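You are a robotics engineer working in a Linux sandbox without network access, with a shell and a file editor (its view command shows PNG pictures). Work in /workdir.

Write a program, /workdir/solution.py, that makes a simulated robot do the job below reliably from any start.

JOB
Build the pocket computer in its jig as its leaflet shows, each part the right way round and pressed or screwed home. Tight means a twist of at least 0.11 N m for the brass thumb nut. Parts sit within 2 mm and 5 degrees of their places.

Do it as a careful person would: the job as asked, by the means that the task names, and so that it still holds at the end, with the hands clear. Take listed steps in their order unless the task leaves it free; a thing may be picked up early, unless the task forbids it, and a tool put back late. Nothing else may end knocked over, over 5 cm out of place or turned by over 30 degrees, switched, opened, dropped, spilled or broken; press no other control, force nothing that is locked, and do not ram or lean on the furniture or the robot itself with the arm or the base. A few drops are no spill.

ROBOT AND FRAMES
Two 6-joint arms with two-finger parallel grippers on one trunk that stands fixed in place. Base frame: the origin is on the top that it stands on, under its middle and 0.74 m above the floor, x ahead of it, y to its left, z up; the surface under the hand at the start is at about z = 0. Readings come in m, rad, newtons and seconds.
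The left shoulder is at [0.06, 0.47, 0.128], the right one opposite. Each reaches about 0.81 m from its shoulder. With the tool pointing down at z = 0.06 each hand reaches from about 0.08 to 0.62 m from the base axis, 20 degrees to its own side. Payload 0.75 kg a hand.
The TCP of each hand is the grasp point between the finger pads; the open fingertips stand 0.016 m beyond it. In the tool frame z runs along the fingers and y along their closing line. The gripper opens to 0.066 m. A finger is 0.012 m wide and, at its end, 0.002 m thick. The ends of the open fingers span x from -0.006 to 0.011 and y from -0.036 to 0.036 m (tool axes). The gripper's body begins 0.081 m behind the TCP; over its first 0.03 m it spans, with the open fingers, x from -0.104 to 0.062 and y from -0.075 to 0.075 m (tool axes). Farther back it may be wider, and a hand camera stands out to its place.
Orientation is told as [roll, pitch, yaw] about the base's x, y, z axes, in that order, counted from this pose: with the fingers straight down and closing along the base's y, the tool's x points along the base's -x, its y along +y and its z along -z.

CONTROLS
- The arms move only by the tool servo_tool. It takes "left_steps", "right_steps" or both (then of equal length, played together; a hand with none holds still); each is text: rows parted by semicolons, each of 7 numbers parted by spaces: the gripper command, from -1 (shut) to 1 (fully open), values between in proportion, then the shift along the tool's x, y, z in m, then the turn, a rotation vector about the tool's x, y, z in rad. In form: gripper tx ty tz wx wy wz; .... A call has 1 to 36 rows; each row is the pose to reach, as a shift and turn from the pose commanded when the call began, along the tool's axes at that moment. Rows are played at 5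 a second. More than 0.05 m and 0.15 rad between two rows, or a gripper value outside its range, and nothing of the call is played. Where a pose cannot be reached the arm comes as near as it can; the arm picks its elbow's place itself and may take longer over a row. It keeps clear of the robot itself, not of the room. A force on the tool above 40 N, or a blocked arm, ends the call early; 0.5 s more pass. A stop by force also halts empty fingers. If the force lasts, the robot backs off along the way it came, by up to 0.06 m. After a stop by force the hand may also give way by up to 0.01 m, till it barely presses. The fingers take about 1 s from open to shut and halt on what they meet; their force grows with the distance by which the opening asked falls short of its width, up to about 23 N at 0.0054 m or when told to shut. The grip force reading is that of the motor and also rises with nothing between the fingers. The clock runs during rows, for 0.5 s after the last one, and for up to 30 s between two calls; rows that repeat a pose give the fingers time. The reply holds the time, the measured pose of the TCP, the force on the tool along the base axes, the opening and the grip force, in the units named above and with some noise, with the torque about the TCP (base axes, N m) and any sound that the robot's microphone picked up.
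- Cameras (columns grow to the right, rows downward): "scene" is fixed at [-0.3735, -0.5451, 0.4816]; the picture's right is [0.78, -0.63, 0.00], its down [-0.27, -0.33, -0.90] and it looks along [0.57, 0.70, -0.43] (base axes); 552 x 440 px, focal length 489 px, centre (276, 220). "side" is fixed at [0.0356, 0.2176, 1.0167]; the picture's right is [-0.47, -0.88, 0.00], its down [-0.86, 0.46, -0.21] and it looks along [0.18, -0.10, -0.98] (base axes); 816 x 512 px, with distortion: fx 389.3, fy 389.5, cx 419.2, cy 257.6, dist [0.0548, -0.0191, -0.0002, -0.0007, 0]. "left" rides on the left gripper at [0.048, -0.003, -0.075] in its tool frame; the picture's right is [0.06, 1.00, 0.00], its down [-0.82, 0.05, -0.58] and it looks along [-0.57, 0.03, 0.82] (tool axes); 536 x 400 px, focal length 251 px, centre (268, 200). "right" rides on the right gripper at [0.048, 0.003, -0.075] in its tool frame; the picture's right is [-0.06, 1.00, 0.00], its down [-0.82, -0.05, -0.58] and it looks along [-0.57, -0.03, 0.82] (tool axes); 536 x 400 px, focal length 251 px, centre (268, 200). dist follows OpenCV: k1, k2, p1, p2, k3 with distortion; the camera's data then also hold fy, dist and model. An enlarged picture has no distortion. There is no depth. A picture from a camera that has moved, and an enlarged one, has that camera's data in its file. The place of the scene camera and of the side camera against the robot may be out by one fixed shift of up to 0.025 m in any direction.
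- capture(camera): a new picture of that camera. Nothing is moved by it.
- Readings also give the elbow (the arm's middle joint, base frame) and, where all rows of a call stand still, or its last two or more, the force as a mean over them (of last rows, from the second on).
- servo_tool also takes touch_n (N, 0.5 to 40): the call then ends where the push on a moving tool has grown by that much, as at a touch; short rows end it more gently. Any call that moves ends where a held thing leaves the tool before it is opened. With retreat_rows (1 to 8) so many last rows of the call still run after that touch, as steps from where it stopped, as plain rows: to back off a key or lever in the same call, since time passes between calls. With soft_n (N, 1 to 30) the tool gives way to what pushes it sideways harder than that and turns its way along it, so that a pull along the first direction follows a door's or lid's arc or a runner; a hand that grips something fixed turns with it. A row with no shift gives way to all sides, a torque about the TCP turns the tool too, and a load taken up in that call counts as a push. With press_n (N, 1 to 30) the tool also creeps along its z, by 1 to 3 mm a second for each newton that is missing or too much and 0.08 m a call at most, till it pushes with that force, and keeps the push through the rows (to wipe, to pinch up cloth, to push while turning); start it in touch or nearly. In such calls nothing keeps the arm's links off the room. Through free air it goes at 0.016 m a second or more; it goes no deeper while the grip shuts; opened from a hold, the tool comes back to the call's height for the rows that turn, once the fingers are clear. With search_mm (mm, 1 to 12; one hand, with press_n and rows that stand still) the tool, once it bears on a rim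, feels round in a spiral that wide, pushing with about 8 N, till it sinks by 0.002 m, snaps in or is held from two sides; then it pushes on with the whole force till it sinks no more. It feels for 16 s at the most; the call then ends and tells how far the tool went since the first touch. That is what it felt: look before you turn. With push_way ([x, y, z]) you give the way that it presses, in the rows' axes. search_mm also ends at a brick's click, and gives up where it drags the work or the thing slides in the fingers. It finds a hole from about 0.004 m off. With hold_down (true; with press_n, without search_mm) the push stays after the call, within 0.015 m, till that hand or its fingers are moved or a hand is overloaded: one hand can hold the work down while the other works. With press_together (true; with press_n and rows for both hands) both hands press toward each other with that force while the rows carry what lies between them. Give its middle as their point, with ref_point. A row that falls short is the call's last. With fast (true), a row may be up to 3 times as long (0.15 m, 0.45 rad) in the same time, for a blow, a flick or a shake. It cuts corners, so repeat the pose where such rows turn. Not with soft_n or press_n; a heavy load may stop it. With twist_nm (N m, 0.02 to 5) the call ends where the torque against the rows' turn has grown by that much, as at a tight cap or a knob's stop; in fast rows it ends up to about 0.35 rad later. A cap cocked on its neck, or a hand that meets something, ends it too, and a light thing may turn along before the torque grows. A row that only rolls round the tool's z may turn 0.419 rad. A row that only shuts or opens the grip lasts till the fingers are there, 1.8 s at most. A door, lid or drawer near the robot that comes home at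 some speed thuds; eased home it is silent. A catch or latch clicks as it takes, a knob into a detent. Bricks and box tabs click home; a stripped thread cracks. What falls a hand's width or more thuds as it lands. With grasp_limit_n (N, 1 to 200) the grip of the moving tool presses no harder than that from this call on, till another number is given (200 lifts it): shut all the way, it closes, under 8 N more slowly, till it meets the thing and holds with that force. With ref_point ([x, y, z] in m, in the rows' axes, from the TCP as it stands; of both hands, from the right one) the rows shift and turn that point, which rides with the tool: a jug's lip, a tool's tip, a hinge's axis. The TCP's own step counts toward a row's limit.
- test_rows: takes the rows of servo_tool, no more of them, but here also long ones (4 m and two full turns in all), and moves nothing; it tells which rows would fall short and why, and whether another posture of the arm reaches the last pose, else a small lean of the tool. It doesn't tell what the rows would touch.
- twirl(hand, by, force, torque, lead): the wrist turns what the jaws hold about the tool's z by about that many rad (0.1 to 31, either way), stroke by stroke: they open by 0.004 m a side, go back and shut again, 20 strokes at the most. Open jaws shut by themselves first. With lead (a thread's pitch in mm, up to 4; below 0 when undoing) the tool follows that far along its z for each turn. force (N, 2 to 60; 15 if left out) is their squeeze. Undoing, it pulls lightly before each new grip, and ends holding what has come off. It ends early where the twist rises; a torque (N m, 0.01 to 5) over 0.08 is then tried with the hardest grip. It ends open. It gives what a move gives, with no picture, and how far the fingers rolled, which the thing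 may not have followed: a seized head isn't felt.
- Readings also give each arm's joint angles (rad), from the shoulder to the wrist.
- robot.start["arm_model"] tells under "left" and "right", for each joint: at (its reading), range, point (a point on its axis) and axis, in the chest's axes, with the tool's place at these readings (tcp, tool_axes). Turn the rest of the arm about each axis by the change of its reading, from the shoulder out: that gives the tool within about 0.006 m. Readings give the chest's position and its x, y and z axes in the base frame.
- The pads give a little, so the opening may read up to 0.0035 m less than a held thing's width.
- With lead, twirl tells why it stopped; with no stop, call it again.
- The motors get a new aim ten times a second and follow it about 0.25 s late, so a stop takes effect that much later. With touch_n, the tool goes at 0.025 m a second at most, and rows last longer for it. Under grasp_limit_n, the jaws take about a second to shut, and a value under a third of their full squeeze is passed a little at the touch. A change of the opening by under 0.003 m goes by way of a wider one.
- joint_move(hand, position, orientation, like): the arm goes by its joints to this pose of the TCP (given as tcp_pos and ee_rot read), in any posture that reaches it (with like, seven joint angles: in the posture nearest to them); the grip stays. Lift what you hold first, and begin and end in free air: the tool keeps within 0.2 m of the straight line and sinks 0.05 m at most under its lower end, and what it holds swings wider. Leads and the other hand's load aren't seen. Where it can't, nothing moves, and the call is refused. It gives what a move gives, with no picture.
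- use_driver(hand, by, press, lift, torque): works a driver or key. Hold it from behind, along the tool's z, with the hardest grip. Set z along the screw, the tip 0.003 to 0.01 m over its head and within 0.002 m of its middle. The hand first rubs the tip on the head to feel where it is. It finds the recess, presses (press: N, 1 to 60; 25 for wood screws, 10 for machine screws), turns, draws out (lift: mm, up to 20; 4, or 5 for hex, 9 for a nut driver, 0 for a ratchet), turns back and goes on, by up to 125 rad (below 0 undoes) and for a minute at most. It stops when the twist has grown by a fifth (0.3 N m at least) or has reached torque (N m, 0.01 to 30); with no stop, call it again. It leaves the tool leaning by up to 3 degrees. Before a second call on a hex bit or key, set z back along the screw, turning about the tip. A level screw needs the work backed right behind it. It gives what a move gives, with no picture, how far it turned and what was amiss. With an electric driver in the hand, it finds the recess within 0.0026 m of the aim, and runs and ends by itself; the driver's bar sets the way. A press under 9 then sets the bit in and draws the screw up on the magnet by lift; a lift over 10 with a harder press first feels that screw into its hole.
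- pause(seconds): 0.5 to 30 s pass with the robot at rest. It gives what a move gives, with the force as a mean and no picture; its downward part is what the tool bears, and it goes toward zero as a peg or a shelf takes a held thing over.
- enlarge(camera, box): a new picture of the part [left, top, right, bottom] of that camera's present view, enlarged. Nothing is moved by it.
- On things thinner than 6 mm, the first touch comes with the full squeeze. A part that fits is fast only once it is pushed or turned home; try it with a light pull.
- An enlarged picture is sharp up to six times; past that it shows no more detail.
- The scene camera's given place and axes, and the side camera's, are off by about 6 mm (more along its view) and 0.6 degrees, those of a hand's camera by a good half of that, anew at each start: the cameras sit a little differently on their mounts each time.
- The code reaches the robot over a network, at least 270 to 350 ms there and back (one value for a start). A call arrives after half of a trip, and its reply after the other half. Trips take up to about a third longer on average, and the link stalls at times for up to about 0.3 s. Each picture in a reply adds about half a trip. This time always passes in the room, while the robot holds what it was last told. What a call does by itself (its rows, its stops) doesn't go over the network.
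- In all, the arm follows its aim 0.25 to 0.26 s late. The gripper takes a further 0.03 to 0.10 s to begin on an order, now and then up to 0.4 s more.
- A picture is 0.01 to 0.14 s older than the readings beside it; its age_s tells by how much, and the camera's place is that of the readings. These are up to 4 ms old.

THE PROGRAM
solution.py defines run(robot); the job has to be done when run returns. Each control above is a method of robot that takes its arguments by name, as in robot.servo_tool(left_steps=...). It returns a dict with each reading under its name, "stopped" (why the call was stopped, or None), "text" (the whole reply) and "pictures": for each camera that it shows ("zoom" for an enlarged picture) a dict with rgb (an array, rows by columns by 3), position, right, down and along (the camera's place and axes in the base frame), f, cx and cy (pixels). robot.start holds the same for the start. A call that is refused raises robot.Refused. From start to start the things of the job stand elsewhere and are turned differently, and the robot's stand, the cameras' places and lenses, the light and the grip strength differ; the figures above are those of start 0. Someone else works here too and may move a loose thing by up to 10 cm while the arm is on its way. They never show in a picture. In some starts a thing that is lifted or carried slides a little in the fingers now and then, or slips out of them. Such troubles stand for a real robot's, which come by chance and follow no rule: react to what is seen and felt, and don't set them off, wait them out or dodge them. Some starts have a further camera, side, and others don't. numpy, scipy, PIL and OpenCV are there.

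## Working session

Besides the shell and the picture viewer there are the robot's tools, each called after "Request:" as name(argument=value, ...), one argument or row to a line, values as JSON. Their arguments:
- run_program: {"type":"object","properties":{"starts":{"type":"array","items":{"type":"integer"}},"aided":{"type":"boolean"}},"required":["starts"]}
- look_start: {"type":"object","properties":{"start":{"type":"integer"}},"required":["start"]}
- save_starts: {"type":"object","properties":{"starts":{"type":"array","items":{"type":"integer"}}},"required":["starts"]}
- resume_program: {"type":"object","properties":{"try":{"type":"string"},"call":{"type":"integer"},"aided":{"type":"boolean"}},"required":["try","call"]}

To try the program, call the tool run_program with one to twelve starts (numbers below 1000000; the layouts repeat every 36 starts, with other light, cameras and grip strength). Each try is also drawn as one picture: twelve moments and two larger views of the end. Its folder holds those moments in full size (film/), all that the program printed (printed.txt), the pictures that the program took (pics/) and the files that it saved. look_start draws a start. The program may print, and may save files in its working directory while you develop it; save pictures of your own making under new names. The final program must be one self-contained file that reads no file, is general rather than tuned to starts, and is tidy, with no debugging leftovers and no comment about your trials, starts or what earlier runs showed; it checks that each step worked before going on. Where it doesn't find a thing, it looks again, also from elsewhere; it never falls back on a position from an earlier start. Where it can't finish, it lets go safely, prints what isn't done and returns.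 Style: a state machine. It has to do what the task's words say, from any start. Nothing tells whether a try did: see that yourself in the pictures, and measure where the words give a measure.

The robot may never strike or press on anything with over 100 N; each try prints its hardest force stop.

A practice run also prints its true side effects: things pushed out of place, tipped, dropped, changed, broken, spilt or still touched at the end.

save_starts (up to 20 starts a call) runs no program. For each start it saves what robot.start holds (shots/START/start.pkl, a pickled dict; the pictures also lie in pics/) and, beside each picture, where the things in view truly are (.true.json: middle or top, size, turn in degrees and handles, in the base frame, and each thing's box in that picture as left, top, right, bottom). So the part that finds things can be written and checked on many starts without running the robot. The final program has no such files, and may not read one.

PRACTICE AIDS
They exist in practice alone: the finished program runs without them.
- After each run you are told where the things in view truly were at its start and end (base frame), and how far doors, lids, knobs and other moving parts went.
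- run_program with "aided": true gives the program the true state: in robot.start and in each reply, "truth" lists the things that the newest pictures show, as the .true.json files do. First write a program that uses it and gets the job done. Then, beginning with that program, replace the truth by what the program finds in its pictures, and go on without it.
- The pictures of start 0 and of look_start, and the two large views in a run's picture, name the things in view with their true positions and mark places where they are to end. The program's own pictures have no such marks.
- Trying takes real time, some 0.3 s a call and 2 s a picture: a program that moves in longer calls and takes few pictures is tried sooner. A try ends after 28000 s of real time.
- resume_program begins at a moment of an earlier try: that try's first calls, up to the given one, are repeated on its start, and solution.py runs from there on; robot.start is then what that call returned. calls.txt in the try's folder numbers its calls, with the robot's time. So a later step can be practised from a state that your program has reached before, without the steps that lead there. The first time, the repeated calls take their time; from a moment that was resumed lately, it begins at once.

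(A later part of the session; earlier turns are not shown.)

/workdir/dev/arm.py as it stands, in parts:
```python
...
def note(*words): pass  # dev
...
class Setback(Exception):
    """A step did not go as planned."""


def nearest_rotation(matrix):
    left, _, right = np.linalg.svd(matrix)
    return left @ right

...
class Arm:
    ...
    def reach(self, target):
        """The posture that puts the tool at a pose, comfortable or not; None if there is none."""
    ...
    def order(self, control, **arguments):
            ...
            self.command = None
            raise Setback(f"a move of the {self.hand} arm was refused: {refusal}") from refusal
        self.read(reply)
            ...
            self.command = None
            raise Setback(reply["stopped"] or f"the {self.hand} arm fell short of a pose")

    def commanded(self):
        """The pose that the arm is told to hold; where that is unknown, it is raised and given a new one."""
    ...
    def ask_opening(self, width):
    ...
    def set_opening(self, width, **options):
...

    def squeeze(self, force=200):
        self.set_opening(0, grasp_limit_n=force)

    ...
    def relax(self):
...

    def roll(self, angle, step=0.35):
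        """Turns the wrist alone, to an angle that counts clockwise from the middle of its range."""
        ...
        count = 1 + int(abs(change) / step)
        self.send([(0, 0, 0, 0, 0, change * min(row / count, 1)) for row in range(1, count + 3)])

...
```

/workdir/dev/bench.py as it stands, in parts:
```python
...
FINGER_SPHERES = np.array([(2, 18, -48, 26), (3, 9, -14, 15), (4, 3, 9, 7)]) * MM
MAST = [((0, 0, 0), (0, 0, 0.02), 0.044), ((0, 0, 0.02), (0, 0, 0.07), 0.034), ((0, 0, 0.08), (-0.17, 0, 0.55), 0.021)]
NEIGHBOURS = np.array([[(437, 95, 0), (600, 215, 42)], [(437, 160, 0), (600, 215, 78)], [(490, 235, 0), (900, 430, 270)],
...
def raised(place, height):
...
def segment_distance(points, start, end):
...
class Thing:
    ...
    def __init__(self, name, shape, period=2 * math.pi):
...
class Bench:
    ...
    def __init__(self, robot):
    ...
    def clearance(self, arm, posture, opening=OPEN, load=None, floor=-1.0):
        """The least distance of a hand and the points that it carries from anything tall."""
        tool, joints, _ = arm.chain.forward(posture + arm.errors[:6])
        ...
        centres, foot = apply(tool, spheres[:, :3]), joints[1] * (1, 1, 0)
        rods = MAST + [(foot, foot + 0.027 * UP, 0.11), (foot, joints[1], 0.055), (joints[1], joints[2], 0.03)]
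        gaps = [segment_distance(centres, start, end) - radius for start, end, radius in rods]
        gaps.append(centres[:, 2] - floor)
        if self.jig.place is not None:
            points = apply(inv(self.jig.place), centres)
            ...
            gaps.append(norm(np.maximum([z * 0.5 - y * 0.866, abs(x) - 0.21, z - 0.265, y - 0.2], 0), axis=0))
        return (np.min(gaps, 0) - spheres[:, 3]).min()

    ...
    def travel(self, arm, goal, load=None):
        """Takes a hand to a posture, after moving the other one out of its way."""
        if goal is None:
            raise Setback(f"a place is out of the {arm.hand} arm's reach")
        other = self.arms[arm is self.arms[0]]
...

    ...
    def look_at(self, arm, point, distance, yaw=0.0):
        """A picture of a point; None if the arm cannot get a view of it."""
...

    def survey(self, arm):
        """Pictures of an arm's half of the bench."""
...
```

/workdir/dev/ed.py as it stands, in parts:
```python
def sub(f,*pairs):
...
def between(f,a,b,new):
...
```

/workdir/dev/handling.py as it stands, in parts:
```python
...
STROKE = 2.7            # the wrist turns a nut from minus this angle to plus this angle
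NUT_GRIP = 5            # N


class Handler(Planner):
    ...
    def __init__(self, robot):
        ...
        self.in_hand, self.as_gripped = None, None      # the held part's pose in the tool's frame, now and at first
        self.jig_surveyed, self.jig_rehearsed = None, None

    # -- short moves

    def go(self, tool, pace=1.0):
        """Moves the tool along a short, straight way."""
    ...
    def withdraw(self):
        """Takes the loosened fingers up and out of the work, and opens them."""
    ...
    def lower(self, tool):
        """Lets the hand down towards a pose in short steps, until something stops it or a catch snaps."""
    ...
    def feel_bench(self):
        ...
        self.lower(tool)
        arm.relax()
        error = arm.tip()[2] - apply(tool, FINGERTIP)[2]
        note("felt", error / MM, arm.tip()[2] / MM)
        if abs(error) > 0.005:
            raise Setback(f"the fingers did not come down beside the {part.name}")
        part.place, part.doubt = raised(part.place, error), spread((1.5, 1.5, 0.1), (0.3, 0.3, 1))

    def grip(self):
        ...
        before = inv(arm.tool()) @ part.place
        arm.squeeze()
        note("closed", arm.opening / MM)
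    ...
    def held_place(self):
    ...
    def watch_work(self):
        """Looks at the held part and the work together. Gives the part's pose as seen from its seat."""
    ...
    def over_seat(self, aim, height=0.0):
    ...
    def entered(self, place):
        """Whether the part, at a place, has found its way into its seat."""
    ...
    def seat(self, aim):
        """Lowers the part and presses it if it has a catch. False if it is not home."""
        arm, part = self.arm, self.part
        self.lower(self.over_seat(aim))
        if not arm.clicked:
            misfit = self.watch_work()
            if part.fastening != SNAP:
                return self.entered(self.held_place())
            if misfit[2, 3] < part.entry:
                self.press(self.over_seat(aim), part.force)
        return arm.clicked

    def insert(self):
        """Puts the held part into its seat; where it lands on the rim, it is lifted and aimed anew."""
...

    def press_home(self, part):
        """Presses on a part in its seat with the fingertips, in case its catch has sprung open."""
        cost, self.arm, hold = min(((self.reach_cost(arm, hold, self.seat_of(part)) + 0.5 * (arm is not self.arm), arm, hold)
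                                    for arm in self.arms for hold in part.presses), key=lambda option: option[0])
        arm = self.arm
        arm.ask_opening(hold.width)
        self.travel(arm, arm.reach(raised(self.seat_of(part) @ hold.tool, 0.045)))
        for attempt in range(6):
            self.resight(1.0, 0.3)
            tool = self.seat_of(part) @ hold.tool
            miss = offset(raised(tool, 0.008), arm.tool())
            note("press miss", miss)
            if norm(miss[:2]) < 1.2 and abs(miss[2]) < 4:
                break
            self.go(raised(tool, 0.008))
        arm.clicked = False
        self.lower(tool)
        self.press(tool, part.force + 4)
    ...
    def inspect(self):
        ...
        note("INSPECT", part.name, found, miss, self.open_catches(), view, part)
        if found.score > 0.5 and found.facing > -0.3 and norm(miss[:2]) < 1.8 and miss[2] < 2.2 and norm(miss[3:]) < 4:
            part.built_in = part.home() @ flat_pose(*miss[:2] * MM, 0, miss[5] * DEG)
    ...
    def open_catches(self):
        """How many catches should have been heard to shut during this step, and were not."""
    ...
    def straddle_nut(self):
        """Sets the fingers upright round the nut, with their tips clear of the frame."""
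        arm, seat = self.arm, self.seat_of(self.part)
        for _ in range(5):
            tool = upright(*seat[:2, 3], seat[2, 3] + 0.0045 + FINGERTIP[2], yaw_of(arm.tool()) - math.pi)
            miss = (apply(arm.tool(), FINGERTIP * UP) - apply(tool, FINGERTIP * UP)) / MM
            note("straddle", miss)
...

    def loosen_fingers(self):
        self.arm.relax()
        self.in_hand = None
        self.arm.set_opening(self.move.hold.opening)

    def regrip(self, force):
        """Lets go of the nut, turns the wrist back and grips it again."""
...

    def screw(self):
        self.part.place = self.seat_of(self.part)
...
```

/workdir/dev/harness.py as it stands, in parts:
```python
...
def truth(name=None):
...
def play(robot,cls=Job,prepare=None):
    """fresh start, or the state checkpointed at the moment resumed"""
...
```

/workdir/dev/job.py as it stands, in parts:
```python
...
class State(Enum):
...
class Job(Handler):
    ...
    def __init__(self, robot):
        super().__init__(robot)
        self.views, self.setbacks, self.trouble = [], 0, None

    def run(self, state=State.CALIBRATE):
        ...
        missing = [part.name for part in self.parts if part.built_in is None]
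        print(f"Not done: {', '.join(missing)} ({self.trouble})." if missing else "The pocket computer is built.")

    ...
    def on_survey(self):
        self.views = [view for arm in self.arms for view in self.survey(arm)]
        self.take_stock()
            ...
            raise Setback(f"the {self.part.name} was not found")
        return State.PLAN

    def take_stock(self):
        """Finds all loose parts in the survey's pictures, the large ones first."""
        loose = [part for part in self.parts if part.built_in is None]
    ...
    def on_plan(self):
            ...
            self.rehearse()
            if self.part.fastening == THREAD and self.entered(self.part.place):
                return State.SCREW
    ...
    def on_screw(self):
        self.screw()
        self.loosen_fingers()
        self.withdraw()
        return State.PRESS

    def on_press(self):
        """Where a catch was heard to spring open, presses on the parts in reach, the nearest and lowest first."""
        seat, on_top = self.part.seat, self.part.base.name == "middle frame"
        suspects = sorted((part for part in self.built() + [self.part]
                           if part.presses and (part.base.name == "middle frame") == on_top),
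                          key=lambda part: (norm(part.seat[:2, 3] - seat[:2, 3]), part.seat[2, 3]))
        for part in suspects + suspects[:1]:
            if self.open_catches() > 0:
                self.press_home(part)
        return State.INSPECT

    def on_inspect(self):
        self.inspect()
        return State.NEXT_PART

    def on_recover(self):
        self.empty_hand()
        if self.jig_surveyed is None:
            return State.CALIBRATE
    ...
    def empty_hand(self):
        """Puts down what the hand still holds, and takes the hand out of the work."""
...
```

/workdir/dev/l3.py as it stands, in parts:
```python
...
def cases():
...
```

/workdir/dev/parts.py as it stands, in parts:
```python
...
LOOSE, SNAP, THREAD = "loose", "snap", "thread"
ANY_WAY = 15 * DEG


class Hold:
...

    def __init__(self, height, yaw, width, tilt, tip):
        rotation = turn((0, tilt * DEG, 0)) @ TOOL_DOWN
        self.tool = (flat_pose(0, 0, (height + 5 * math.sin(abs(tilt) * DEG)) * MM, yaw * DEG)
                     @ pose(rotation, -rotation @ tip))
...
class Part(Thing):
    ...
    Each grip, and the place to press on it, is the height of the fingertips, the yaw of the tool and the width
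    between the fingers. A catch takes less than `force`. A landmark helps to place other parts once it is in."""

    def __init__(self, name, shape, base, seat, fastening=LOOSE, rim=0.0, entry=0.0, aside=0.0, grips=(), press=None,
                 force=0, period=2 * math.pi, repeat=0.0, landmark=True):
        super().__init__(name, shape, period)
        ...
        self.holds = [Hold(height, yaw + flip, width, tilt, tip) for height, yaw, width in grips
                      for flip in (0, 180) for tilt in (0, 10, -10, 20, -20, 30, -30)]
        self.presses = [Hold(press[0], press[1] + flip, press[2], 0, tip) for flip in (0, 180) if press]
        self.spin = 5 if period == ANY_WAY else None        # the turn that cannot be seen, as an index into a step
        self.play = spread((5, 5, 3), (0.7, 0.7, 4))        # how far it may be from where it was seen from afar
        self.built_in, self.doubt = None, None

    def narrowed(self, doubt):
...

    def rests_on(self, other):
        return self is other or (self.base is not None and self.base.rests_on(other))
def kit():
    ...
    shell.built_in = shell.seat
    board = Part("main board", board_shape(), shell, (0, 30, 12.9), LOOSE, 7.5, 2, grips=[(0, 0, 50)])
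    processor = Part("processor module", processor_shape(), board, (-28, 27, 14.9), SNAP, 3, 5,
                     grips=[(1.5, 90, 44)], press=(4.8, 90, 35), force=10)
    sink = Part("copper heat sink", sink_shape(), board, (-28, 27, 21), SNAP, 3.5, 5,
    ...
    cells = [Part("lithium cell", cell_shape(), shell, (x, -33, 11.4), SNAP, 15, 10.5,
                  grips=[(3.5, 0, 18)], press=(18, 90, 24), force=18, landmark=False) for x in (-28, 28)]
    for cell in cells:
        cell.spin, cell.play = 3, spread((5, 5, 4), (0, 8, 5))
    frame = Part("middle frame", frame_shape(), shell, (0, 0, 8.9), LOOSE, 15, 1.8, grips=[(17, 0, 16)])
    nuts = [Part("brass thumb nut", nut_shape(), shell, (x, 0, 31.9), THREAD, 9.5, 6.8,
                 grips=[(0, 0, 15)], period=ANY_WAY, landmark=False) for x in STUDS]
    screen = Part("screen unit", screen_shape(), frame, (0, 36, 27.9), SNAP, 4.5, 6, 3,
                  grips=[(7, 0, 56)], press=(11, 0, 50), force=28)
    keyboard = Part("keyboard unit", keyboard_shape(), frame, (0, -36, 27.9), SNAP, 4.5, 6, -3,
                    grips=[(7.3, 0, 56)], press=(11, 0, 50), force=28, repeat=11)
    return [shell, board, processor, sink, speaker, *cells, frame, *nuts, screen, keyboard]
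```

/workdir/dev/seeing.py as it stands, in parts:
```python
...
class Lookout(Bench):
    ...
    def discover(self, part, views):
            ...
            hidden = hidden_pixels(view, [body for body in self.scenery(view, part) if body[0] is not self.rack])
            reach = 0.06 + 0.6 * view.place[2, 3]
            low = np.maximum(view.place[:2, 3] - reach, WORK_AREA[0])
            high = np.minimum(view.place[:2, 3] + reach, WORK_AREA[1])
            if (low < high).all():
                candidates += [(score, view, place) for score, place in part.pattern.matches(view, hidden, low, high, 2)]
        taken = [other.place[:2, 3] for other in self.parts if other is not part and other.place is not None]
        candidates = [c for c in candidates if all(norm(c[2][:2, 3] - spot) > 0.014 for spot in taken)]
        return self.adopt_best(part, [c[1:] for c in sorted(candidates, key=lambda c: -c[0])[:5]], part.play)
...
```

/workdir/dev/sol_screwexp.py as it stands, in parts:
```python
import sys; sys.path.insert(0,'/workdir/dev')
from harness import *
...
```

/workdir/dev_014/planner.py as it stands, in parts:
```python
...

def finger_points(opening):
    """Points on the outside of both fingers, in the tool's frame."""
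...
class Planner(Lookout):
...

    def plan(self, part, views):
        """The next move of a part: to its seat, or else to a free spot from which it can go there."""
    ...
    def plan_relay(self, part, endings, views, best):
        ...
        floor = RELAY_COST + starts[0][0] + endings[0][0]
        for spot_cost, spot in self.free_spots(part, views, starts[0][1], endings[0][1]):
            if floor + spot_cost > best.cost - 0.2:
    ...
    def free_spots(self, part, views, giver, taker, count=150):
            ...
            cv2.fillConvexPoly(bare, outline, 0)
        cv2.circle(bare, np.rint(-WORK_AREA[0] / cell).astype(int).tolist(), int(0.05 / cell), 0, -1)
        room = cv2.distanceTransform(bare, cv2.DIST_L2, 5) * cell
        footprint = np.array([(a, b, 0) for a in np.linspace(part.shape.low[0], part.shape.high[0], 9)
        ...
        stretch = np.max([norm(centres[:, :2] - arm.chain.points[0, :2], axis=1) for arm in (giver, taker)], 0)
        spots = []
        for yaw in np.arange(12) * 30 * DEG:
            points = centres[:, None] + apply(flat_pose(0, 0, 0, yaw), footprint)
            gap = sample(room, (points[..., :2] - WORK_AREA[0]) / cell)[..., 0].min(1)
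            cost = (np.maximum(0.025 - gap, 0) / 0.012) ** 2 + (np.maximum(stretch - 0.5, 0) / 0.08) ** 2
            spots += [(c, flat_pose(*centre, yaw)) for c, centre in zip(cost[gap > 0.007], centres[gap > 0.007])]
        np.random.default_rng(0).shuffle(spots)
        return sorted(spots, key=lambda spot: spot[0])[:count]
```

```bash
cd /workdir/dev; cat > /tmp/e1.py <<'E'
import sys; sys.path.insert(0,'/workdir/dev')
from ed import *
sub('arm.py','''    """A step did not go as planned."""
''','''    """A step did not go as planned."""


class Blocked(Setback):
    """An arm could not get where it was sent."""
''',
'''            raise Setback(f"a move of the {self.hand} arm was refused: {refusal}") from refusal''',
'''            raise Blocked(f"a move of the {self.hand} arm was refused: {refusal}") from refusal''',
'''            raise Setback(reply["stopped"] or f"the {self.hand} arm fell short of a pose")''',
'''            reason = reply["stopped"] or f"the {self.hand} arm fell short of a pose"
            raise (Setback if "left the tool" in reason else Blocked)(reason)''',
'''    def roll(self, angle, step=0.35):''','''    def roll(self, angle, step=0.35, **options):''',
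'''for row in range(1, count + 3)])''','''for row in range(1, count + 3)], **options)''')
sub('bench.py','''MAST = [''','''GUARD_SPHERES = np.array([(0, -41, -41, 144), (0, 41, -41, 144), (-66, 0, -98, 131), (-7, 0, -150, 196)]) * MM
MAST = [''',
'''        rods = MAST + [(foot, foot + 0.027 * UP, 0.11), (foot, joints[1], 0.055), (joints[1], joints[2], 0.03)]
        gaps = [segment_distance(centres, start, end) - radius for start, end, radius in rods]
        gaps.append(centres[:, 2] - floor)
''','''        rods = MAST + [(foot, joints[1], 0.07), (joints[1], joints[2], 0.03)]
        gaps = [segment_distance(centres, start, end) - radius for start, end, radius in rods]
        gaps += [np.maximum(norm(centres[:, :2] - foot[:2], axis=1) - 0.105, centres[:, 2] - 0.03), centres[:, 2] - floor]
        guard = norm(apply(tool, GUARD_SPHERES[:, :3]) - foot - 0.034 * UP, axis=1) - GUARD_SPHERES[:, 3]
''',
'''        return (np.min(gaps, 0) - spheres[:, 3]).min()''','''        return min((np.min(gaps, 0) - spheres[:, 3]).min(), guard.min())''',
'''"""The least distance of a hand and the points that it carries from anything tall."""''',
'''"""How far a hand and the points that it carries are from anything tall and from the robot's own guard."""''',
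'''            raise Setback(f"a place is out of the {arm.hand} arm's reach")''','''            raise Blocked(f"a place is out of the {arm.hand} arm's reach")''')
between('bench.py','    def survey(self, arm):',None,'''    def survey(self, arm, attempt=0):
        """Pictures of an arm's half of the bench, from other places at each attempt."""
        lanes, distance, yaw = (((0.22,), 0.34, 0), ((0.1, 0.32), 0.27, 30), ((0.14, 0.36), 0.3, -60))[attempt % 3]
        points = [(x, lane * arm.side, 0) for way, lane in zip((1, -1), lanes) for x in np.linspace(0, 0.55, 6)[::way]]
        return [view for view in (self.look_at(arm, point, distance, yaw * DEG) for point in points) if view is not None]
''')
sub('parts.py','''    def __init__(self, height, yaw, width, tilt, tip):
        rotation = turn((0, tilt * DEG, 0)) @ TOOL_DOWN
        self.tool = (flat_pose(0, 0, (height''','''    def __init__(self, height, yaw, width, tilt, tip, shift=0):
        rotation = turn((0, tilt * DEG, 0)) @ TOOL_DOWN
        self.tool = (flat_pose(shift * MM, 0, (height''',
'''    between the fingers. A catch takes less than `force`. A landmark helps to place other parts once it is in."""''',
'''    between the fingers. Spare grips, which have a shift along the part as well, only serve to move it on the
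    bench. A catch takes less than `force`. A landmark helps to place other parts once it is in."""''',
'''grips=(), press=None,
                 force=0,''','''grips=(), spares=(),
                 press=None, force=0,''',
'''                      for flip in (0, 180) for tilt in (0, 10, -10, 20, -20, 30, -30)]
''','''                      for flip in (0, 180) for tilt in TILTS]
        self.spares = [Hold(height, yaw + flip, width, tilt, tip, side * shift) for height, yaw, width, shift in spares
                       for side in (SIDES if shift else (0,)) for flip in (0, 180) for tilt in TILTS]
''',
'''ANY_WAY = 15 * DEG
''','''ANY_WAY = 15 * DEG
TILTS = (0, 10, -10, 20, -20, 30, -30)
''',
'''        self.built_in, self.doubt = None, None
''','''        self.built_in, self.doubt, self.not_at = None, None, []
''',
'''LOOSE, 7.5, 2, grips=[(0, 0, 50)])''','''LOOSE, 7.5, 2,
                 grips=[(0, 0, 50)], spares=[(0, 0, 50, 28)])''',
'''grips=[(1.5, 90, 44)], press''','''grips=[(1.5, 90, 44)], spares=[(1.5, 0, 30, 0), (1.5, 0, 30, 12)], press''',
'''grips=[(3.5, 0, 18)], press=(18, 90, 24), force=18, landmark=False) for x in (-28, 28)]''',
'''grips=[(3.5, 0, 18)], spares=[(3.5, 90, 49.5, 0), (3.5, 0, 18, 14)], press=(18, 90, 24), force=18,
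                  landmark=False) for x in (-28, 28)]''',
'''LOOSE, 15, 1.8, grips=[(17, 0, 16)])''','''LOOSE, 15, 1.8,
                 grips=[(17, 0, 16)], spares=[(17, 0, 16, 25)])''',
'''grips=[(7, 0, 56)], press''','''grips=[(7, 0, 56)], spares=[(4, 0, 56, 25)], press''',
'''grips=[(7.3, 0, 56)], press''','''grips=[(7.3, 0, 56)], spares=[(4, 0, 56, 25)], press''')
between('planner.py','    def plan(self, part, views):','        for spot_cost, spot in','''    def on_stud(self, part):
        misfit = inv(self.seat_of(part)) @ part.place
        return part.fastening == THREAD and norm(misfit[:2, 3]) < 0.007 and misfit[2, 3] > -0.01

    def plan(self, part, views):
        """The next move of a part: to its seat, or else to a free spot from which it can go there."""
        seat = self.seat_of(part)
        endings = affordable((hold.cost + self.reach_cost(arm, hold, seat), arm, hold)
                             for arm in self.arms for hold in part.holds if part.fastening != THREAD or not hold.tilt)
        if not endings:
            raise Setback(f"no hand can reach the seat of the {part.name}")
        if self.on_stud(part):
            return Move(*endings[0][1:], seat, seat, 0.0)
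        best = Move(None, None, None, None, math.inf)
        for cost, arm, hold in endings:
            if cost < best.cost:
                take, source = self.takes(part, arm, hold, part.place)
                if cost + take < best.cost:
                    best = Move(arm, hold, source, seat, cost + take)
        if best.cost > RELAY_COST + endings[0][0]:
            best = self.plan_relay(part, endings, views, best)
        if best.arm is None:
            raise Setback(f"no hand can take the {part.name}")
        return best

    def plan_relay(self, part, endings, views, best):
        options = ((self.takes(part, arm, hold, part.place), arm, hold)
                   for arm in self.arms for hold in part.holds + part.spares)
        starts = affordable((cost + 0.3 * hold.cost + (hold in part.spares), arm, hold, source)
                            for (cost, source), arm, hold in options)[:6]
        if not starts:
            return best
        floor = RELAY_COST + starts[0][0] + endings[0][0]
''')
sub('planner.py','''def finger_points(opening):''','''def affordable(options):
    """The options whose first item, the cost, is finite; the cheapest first."""
    return sorted((option for option in options if option[0] < math.inf), key=lambda option: option[0])


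def finger_points(opening):''',
'''        cv2.circle(bare, np.rint(-WORK_AREA[0] / cell).astype(int).tolist(), int(0.05 / cell), 0, -1)
''','''        bare[(x < 0.06) & (abs(y) < 0.15)] = 0
''',
'''        spots = []
        for yaw''','''        awkward = ((np.maximum(stretch - 0.52, 0) / 0.06) ** 2 + (np.maximum(0.15 - norm(centres, axis=1), 0) / 0.04) ** 2
                   + norm(centres - self.jig.place[:3, 3], axis=1))
        spots = []
        for yaw''',
'''(np.maximum(0.025 - gap, 0) / 0.012) ** 2 + (np.maximum(stretch - 0.5, 0) / 0.08) ** 2''','''(np.maximum(0.025 - gap, 0) / 0.012) ** 2 + awkward''',
'''        np.random.default_rng(0).shuffle(spots)
        return sorted(spots, key=lambda spot: spot[0])[:count]''',
'''        spots = affordable(spots)
        return [spots[rank] for rank in np.arange(count) ** 2 // 20 + np.arange(count) if rank < len(spots)]''')
sub('seeing.py','''            reach = 0.06 + 0.6 * view.place[2, 3]
            low = np.maximum(view.place[:2, 3] - reach, WORK_AREA[0])
            high = np.minimum(view.place[:2, 3] + reach, WORK_AREA[1])
''','''            middle = view.place[:2, 3] + 0.12 * view.place[:2, 2]
            low, high = np.maximum(middle - 0.3, WORK_AREA[0]), np.minimum(middle + 0.3, WORK_AREA[1])
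''',
'''other.place is not None]
        candidates = [c for c in candidates if all(norm(c[2][:2, 3] - spot) > 0.014 for spot in taken)]''',
'''other.place is not None]
        candidates = [c for c in candidates if all(norm(c[2][:2, 3] - spot) > 0.014 for spot in taken + part.not_at[-1:])]''')
sub('handling.py','''NUT_GRIP = 5            # N
''','''LIGHT_STROKES, MOST_STROKES = 6, 11
LIGHT_GRIP, HARDEST_GRIP = 5, 200       # N
TIGHT = 0.125           # N m
''',
'''            raise Setback(f"a place is out of the {arm.hand} arm's reach")''','''            raise Blocked(f"a place is out of the {arm.hand} arm's reach")''',
'''        self.jig_surveyed, self.jig_rehearsed = None, None
''','''        self.jig_surveyed, self.jig_rehearsed = None, None
        self.doubts = []
''',
'''        """Lowers the part and presses it if it has a catch. False if it is not home."""
        arm, part = self.arm, self.part
        self.lower(self.over_seat(aim))
        if not arm.clicked:
            misfit = self.watch_work()
            if part.fastening != SNAP:
                return self.entered(self.held_place())
            if misfit[2, 3] < part.entry:
                self.press(self.over_seat(aim), part.force)
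        return arm.clicked
''','''        """Lowers the part and presses it if it has a catch. False if it is not down in its seat."""
        arm, part = self.arm, self.part
        self.lower(self.over_seat(aim))
        if arm.clicked:
            return True
        misfit = self.watch_work()
        if part.fastening != SNAP:
            return self.entered(self.held_place())
        if misfit[2, 3] >= part.entry:
            return False
        self.press(self.over_seat(aim), part.force)
        return arm.clicked or (self.watch_work()[2, 3] < 0.0008 and self.entered(self.held_place()))
''',
'''    def press_home(self, part):
        """Presses on a part in its seat with the fingertips, in case its catch has sprung open."""
''','''    def hover(self, over):
        """Brings the hand to a pose in the jig's frame, looking at the work on the way."""
        self.travel(self.arm, self.arm.reach(raised(self.jig.place @ over, 0.037)))
        for _ in range(6):
            self.resight(1.0, 0.3)
            miss = offset(self.jig.place @ over, self.arm.tool())
            note("hover miss", miss)
            if norm(miss[:2]) < 1.2 and abs(miss[2]) < 4:
                break
            self.go(self.jig.place @ over)

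    def press_home(self, part):
        """Presses on a part in its seat with the fingertips. False if no catch was heard to shut."""
''',
'''        self.travel(arm, arm.reach(raised(self.seat_of(part) @ hold.tool, 0.045)))
        for attempt in range(6):
            self.resight(1.0, 0.3)
            tool = self.seat_of(part) @ hold.tool
            miss = offset(raised(tool, 0.008), arm.tool())
            note("press miss", miss)
            if norm(miss[:2]) < 1.2 and abs(miss[2]) < 4:
                break
            self.go(raised(tool, 0.008))
        arm.clicked = False
''','''        self.hover(raised(part.home() @ hold.tool, 0.008))
        tool, arm.clicked = self.seat_of(part) @ hold.tool, False
''',
'''        arm.relax()
        self.withdraw()

    def resight''','''        arm.relax()
        self.withdraw()
        return arm.clicked

    def resight''',
'''        cost, self.arm, hold = min(''','''        _, self.arm, hold = min(''',
'''                                    for arm in self.arms for hold in part.presses)''','''                                 for arm in self.arms for hold in part.presses)''',
'''        if found.score > 0.5 and found.facing > -0.3 and norm(miss[:2]) < 1.8 and miss[2] < 2.2 and norm(miss[3:]) < 4:''',
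'''        down = miss[2] < (1.2 if part.fastening == THREAD else 2.2)
        if found.score > 0.5 and found.facing > -0.3 and down and norm(miss[:2]) < 1.8 and norm(miss[3:]) < 4:''')
between('handling.py','    def screw(self):',None,'''    def stroke(self, hard):
        """Turns the nut as far as the wrist goes. False if it was stopped on the way."""
        self.regrip(HARDEST_GRIP if hard else LIGHT_GRIP)
        try:
            self.arm.roll(STROKE, **({"step": 0.165, "twist_nm": TIGHT} if hard else {}))
        except Setback as setback:
            note("stroke stopped", hard, self.arm.clockwise * self.arm.posture[5], self.arm, setback)
            self.arm.set_opening(self.move.hold.opening)
            return False
        note("stroke", hard, self.arm)
        return True

    def screw(self):
        """Runs the nut down with a light grip, then tightens it with the hardest until its twist stops the wrist."""
        part = self.part
        part.place = self.seat_of(part)
        if self.in_hand is None:
            self.arm.ask_opening(self.move.hold.opening)
            self.hover(raised(part.home() @ self.move.hold.tool, 0.02))
        for _ in range(LIGHT_STROKES):
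            if not self.stroke(hard=False):
                break
        stops = 0
        for _ in range(MOST_STROKES - LIGHT_STROKES):
            stops = 0 if self.stroke(hard=True) else stops + 1
            if stops == 2:
                break
        else:
            self.doubts.append(f"a {part.name} slips in the fingers before it is felt to be tight")
        self.loosen_fingers()
        self.withdraw()
''')
sub('handling.py','''    def loosen_fingers(self):
        self.arm.relax()
''','''    def loosen_fingers(self):
        if self.arm.command is not None:
            self.arm.relax()
''',
'''        arm, seat = self.arm, self.seat_of(self.part)
        for _ in range(5):
''','''        arm, seat = self.arm, self.seat_of(self.part)
        arm.commanded()
        for _ in range(5):
''')
sub('job.py','''        self.views, self.setbacks, self.trouble = [], 0, None''','''        self.views, self.surveys, self.setbacks, self.trouble = [], 0, 0, None''',
'''        print(f"Not done: {', '.join(missing)} ({self.trouble})." if missing else "The pocket computer is built.")''',
'''        print(f"Not done: {', '.join(missing)} ({self.trouble})." if missing else "All parts are built in.")
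        for doubt in self.doubts:
            print(f"Not sure: {doubt}.")''',
'''        self.views = [view for arm in self.arms for view in self.survey(arm)]''','''        self.surveys += 1
        self.views = [view for arm in self.arms for view in self.survey(arm, self.surveys)]''',
'''                return State.PLAN
        return State.SURVEY
''','''                return State.PLAN
        part.not_at.append(last[:2, 3])
        return State.SURVEY
''',
'''            if self.part.fastening == THREAD and self.entered(self.part.place):''','''            if self.on_stud(self.part):''',
'''        self.screw()
        self.loosen_fingers()
        self.withdraw()
''','''        self.screw()
''',
'''        self.empty_hand()
        if self.jig_surveyed is None:''','''        if isinstance(self.trouble, Blocked) and self.move is not None:
            self.move.hold.cost += 2
        self.empty_hand()
        if self.jig_surveyed is None:''')
between('job.py','    def on_press(self):','    def on_inspect','''    def on_press(self):
        """Presses on the part if its catch has not shut, and on the parts in reach if one was heard to open."""
        part = self.part
        if part.fastening == SNAP and not self.arm.clicked and not self.press_home(part):
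            raise Setback(f"the catch of the {part.name} does not shut")
        placed = [other for other in self.built() + [part] if other.presses]
        suspects = sorted((other for other in placed if not any(lid.covers(other) for lid in placed)),
                          key=lambda other: (norm(other.seat[:2, 3] - part.seat[:2, 3]), other.seat[2, 3]))
        for suspect in suspects + suspects[:1]:
            if self.open_catches() > 0:
                self.press_home(suspect)
        if self.open_catches() > 0:
            self.doubts.append(f"a catch was heard to open while the {part.name} went in, and not to shut again")
        return State.INSPECT

''')
sub('parts.py','''    def rests_on(self, other):''','''    def covers(self, other):
        """Whether this part, in its seat, hides all of another one."""
        corners = apply(inv(self.seat) @ other.seat, other.shape.corners)
        return (other.seat[2, 3] < self.seat[2, 3] and (corners[:, :2] > self.shape.low[:2]).all()
                and (corners[:, :2] < self.shape.high[:2]).all())

    def rests_on(self, other):''')
sub('arm.py','def squeeze(self, force=200):','def squeeze(self, force):')
sub('handling.py','arm.squeeze()','arm.squeeze(HARDEST_GRIP)')
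E
python /tmp/e1.py && python -c "
from job import *
k=kit()
print([(a.name,b.name) for a in k for b in k if a.presses and b.presses and a.covers(b)])"; python d6.py $(seq 0 35)
```

```text
[('screen unit', 'processor module'), ('screen unit', 'copper heat sink'), ('keyboard unit', 'lithium cell'), ('keyboard unit', 'lithium cell')]
0 [0.24 0.15] boar:R[2.9]>(0.14,-0.06)L modu:R[2.9]>(0.12,0.07)L spea:R[3.0]>(0.18,-0.00)L unit:L-10 6s
1 [0.24 0.  ] cell:L10 cell:<r12>L 2s
2 [0.24 0.  ]  2s
3 [0.24 0.1 ] boar:R10 modu:R[2.8]>(0.12,0.07)L sink:<r11>L-10[2.0] spea:R10 cell:L10 unit:R10 3s
4 [0.24 0.  ] modu:R[3.8]>(0.13,-0.05)L cell:L20[4.5]>(0.13,0.06)L cell:<r12>L10[1.7] 3s
5 [0.24 0.  ] cell:<r5>R-30[9.7]>(0.13,-0.05)L 2s
6 [0.24 0.  ]  1s
9 [0.24 0.  ]  1s
10 [0.24 0.  ] modu:R10 cell:L-10[2.2] 2s
12 [0.24 0.  ] spea:R-10 nut:<r7>L[2.7] 4s
13 [0.24 0.  ]  2s
16 [0.24 0.  ]  1s
17 [0.24 0.  ]  2s
18 [0.24 0.  ] spea:<r8>R10[2.9] cell:R-10 5s
19 [0.24 0.  ] cell:R-10 nut:<r12>R 2s
20 [0.24 0.  ] cell:<r13>R-10 2s
21 [0.24 0.  ] boar:<r2>R20[10.1]>(0.11,-0.10)R modu:R10[4.1]>(0.12,0.07)L cell:<r14>R 4s
22 [0.24 0.  ] unit:<r7>R10[3.1] 2s
26 [0.24 0.  ]  1s
27 [0.24 0.  ]  2s
28 [0.24 0.1 ] boar:R10 modu:R[2.7]>(0.14,-0.04)L sink:L10 nut:R[2.7]>(0.13,0.06)L unit:R10 5s
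29 [0.24 0.05] modu:R10[1.7] cell:L-30[6.1]>(0.13,0.07)L nut:R[2.7]>(0.13,-0.04)L 5s
30 [0.2 0.1] boar:R10 modu:R[3.1]>(0.18,-0.06)L nut:R[2.8]>(0.13,-0.04)L unit:R-10 4s
31 [0.24 0.1 ] modu:R[2.8]>(0.13,0.06)L sink:R20[2.8] spea:<r14>R10[1.6] nut:R[2.7]>(0.20,-0.04)L unit:R10 7s
32 [0.24 0.  ] modu:FAIL cell:<r9>L-20[6.3]>(0.13,0.07)L cell:R10 3s
33 [0.24 0.  ] cell:L[3.6]>(0.13,0.07)L 2s
34 [0.24 0.05] modu:R10[1.7] sink:R10 cell:L20[2.8] nut:R[2.7]>(0.13,0.06)L 5s
35 [0.24 0.  ]  1s
```

```bash
cd /workdir; cat > solution.py <<'E'
import sys; sys.path.insert(0,'/workdir/dev')
from harness import *
class X(Job):
    def watch_work(self):
        r=super().watch_work(); truth(self.part.name); return r
    def inspect(self):
        try: super().inspect()
        finally: truth(self.part.name)
    def on_recover(self):
        if self.part: truth(self.part.name)
        return super().on_recover()
def run(robot): play(robot,X)
E
cp solution.py dev/sol_log.py; cd dev; cat l3.py l2.py | head -60; cat d5.py
```

```text
import d0
from l2 import *
d0.Bench=Lookout
def truthleaf(s,T=()):
    T=list(T)+[t for f in glob.glob(f'/workdir/shots/{s}/pics/*.true.json') for t in json.load(open(f))['things']]
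    lf=[t for t in T if 'pocket computer leaflet'==t['name']]
    return flat_pose(*lf[0]['centre'][:2],0,lf[0]['yaw']*DEG)@flat_pose(0,-.0995) if lf else None
def cases():
    for s in (0,1,4,14,21,30):
        B,V,T=d0.load8(s); B.views=V[6:12]+V[18:24]; B.leaflet.place=None; yield s,B,T
    for s in (1,2,7,13):
        B=loadck(f'/workdir/runs/014_start{s}'); B.leaflet.place=None; B.shell,*B.parts=kit(); B.rebuild()
        L=pickle.load(open(f'/workdir/runs/014_start{s}/log.pkl','rb')); T={}
        for c in L[:70]:
            for t in c[2].get('truth',[]): T[(t['name'],tuple(np.round(t['centre'],2)))]=t
        yield s,B,list(T.values())
if __name__=='__main__':
  for s,B,T in cases():
    t0=time.time(); B.find_leaflet(B.views); P=truthleaf(s,T); pl=B.leaflet.place
    print(s,round(B.leaflet.score),offset(P,pl) if P is not None else offset(B.jig.place,pl),ruling(B.views,np.array([pl@flat_pose(x*.1005,0) for x in(-1,0,1)])),round(time.time()-t0,1))
from tools import *
from job import *
import json
def loadck(d):
    f=sorted(glob.glob(d+'/ck/[0-9]*.pkl'),key=lambda f:int(os.path.basename(f)[:-4]))[0]
    B=pickle.load(open(f,'rb'))[2]; B.views=pickle.load(open(B.views,'rb'))
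    for v in B.views: v.rgb=v.rgb.astype(np.float32); v.image=v.rgb@OPPONENT.T
    return B
if __name__=='__main__':
    ims=[]
    for s in (1,13):
        B=loadck(f'/workdir/runs/014_start{s}'); print(len(B.views))
        ims+=[draw(v,[(B.leaflet.shape,inv(v.place)@B.leaflet.place)],1) for v in B.views[3:6]+B.views[9:12]]
    mont(ims,3,'/tmp/m.png',.8)
import d0
from d0 import *
from seeing import *
d0.Bench=Lookout
for s in map(int,sys.argv[1:]):
    B,V,T=load8(s); V=V[6:12]+V[18:24]; t0=time.time()
    B.find_leaflet(V[2:6]+V[8:]); print(s,ps(inv(B.jig.place)@B.leaflet.place),B.leaflet.score)
    for p in sorted(B.parts,key=lambda p:-p.pattern.radius):
        ok=B.discover(p,V)
        tr=[t for t in T if t['name']==p.name]
        def err(pl):
            t=min(tr,key=lambda t:norm(t['centre'][:2]-pl[:2,3])); return np.r_[(pl[:2,3]-t['centre'][:2])/MM,wrap((yaw_of(pl)-t['yaw']*DEG)*2*math.pi/p.period)/DEG*p.period/2/math.pi]
        R=[(round(sc,2),round(f.support,2),round(f.like,2),round(f.facing,1),f.count,err(v.place@f.place)) for sc,f,v in B.results]
        good=[r for r in R if norm(r[5][:2])<15 and abs(r[5][2])<15]; bad=[r for r in R if not(norm(r[5][:2])<15 and abs(r[5][2])<15)]
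        print('  ',p.name[:12].ljust(12),ok,*[str(max(X,key=lambda r:r[0],default=None)).replace('array','').replace('np.float64','') for X in (good,bad)])
    print(time.time()-t0)
```

```bash
cd /workdir/dev; cat > d8.py <<'E'
from l3 import *
for s,B,T in cases():
    t0=time.time(); B.shell,*B.parts=kit(); B.rebuild(); B.find_leaflet(B.views); t1=time.time(); o=[]
    for p in sorted(B.parts,key=lambda p:-p.pattern.radius):
        ok=B.discover(p,B.views); tr=[t for t in T if t['name']==p.name]
        if not ok: o.append(p.name+' MISSING'); continue
        t=min(tr,key=lambda t:norm(t['centre'][:2]-p.place[:2,3]),default=None)
        if t is None: o.append('?'); continue
        e=norm(p.place[:2,3]-t['centre'][:2])/MM; a=wrap((yaw_of(p.place)-t['yaw']*DEG)*2*math.pi/p.period)/DEG*p.period/2/math.pi
        o.append(f'{e:.0f}/{a:.0f}')
    print(s,o,round(t1-t0),round(time.time()-t1))
E
python d8.py
```

```text
0 ['2/0', '4/1', '6/0', '8/0', '9/0', '5/-0', '5/1', '4/0', '7/5', '5/-1', '5/-1'] 3 38
1 ['4/0', '7/1', '7/1', '6/1', '4/0', '2/-1', '7/0', '6/-1', '4/-2', '6/3', '5/-2'] 3 37
4 ['9/1', '10/0', '9/0', '8/-0', '7/2', '11/0', '10/0', '8/1', '8/-7', '7/-3', '8/3'] 3 34
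14 ['7/-0', '8/0', '5/0', '8/-1', '6/-1', '5/-1', '7/1', '7/-3', '6/6', '6/3', '5/3'] 3 35
21 ['7/0', '7/-0', '7/-0', '7/-0', '6/1', '8/-0', '8/-0', '7/-1', '7/-3', '8/-3', '8/2'] 3 40
30 ['4/-0', '3/0', '5/0', '4/-0', '4/-1', '2/1', '3/0', '3/-1', '5/5', '3/-0', '2/2'] 4 34
1 ['5/-0', '5/1', '7/1', '6/1', '4/0', '4/-0', '5/0', '7/-0', '3/-2', '5/-2', '5/3'] 3 34
2 ['2/0', '2/0', '6/-1', '3/-0', '5/-1', '0/0', '3/-0', '5/-2', '6/1', '5/-5', '7/-7'] 3 36
7 ['6/-1', '8/-1', '4/0', '2/-0', '9/-1', '2/1', '11/1', '2/1', '3/-2', '2/3', '5/-5'] 3 36
13 ['6/1', '8/1', '6/-0', '6/-0', '7/-0', '15/5', '9/2', '9/0', '6/-7', '7/5', '7/-3'] 3 36
```

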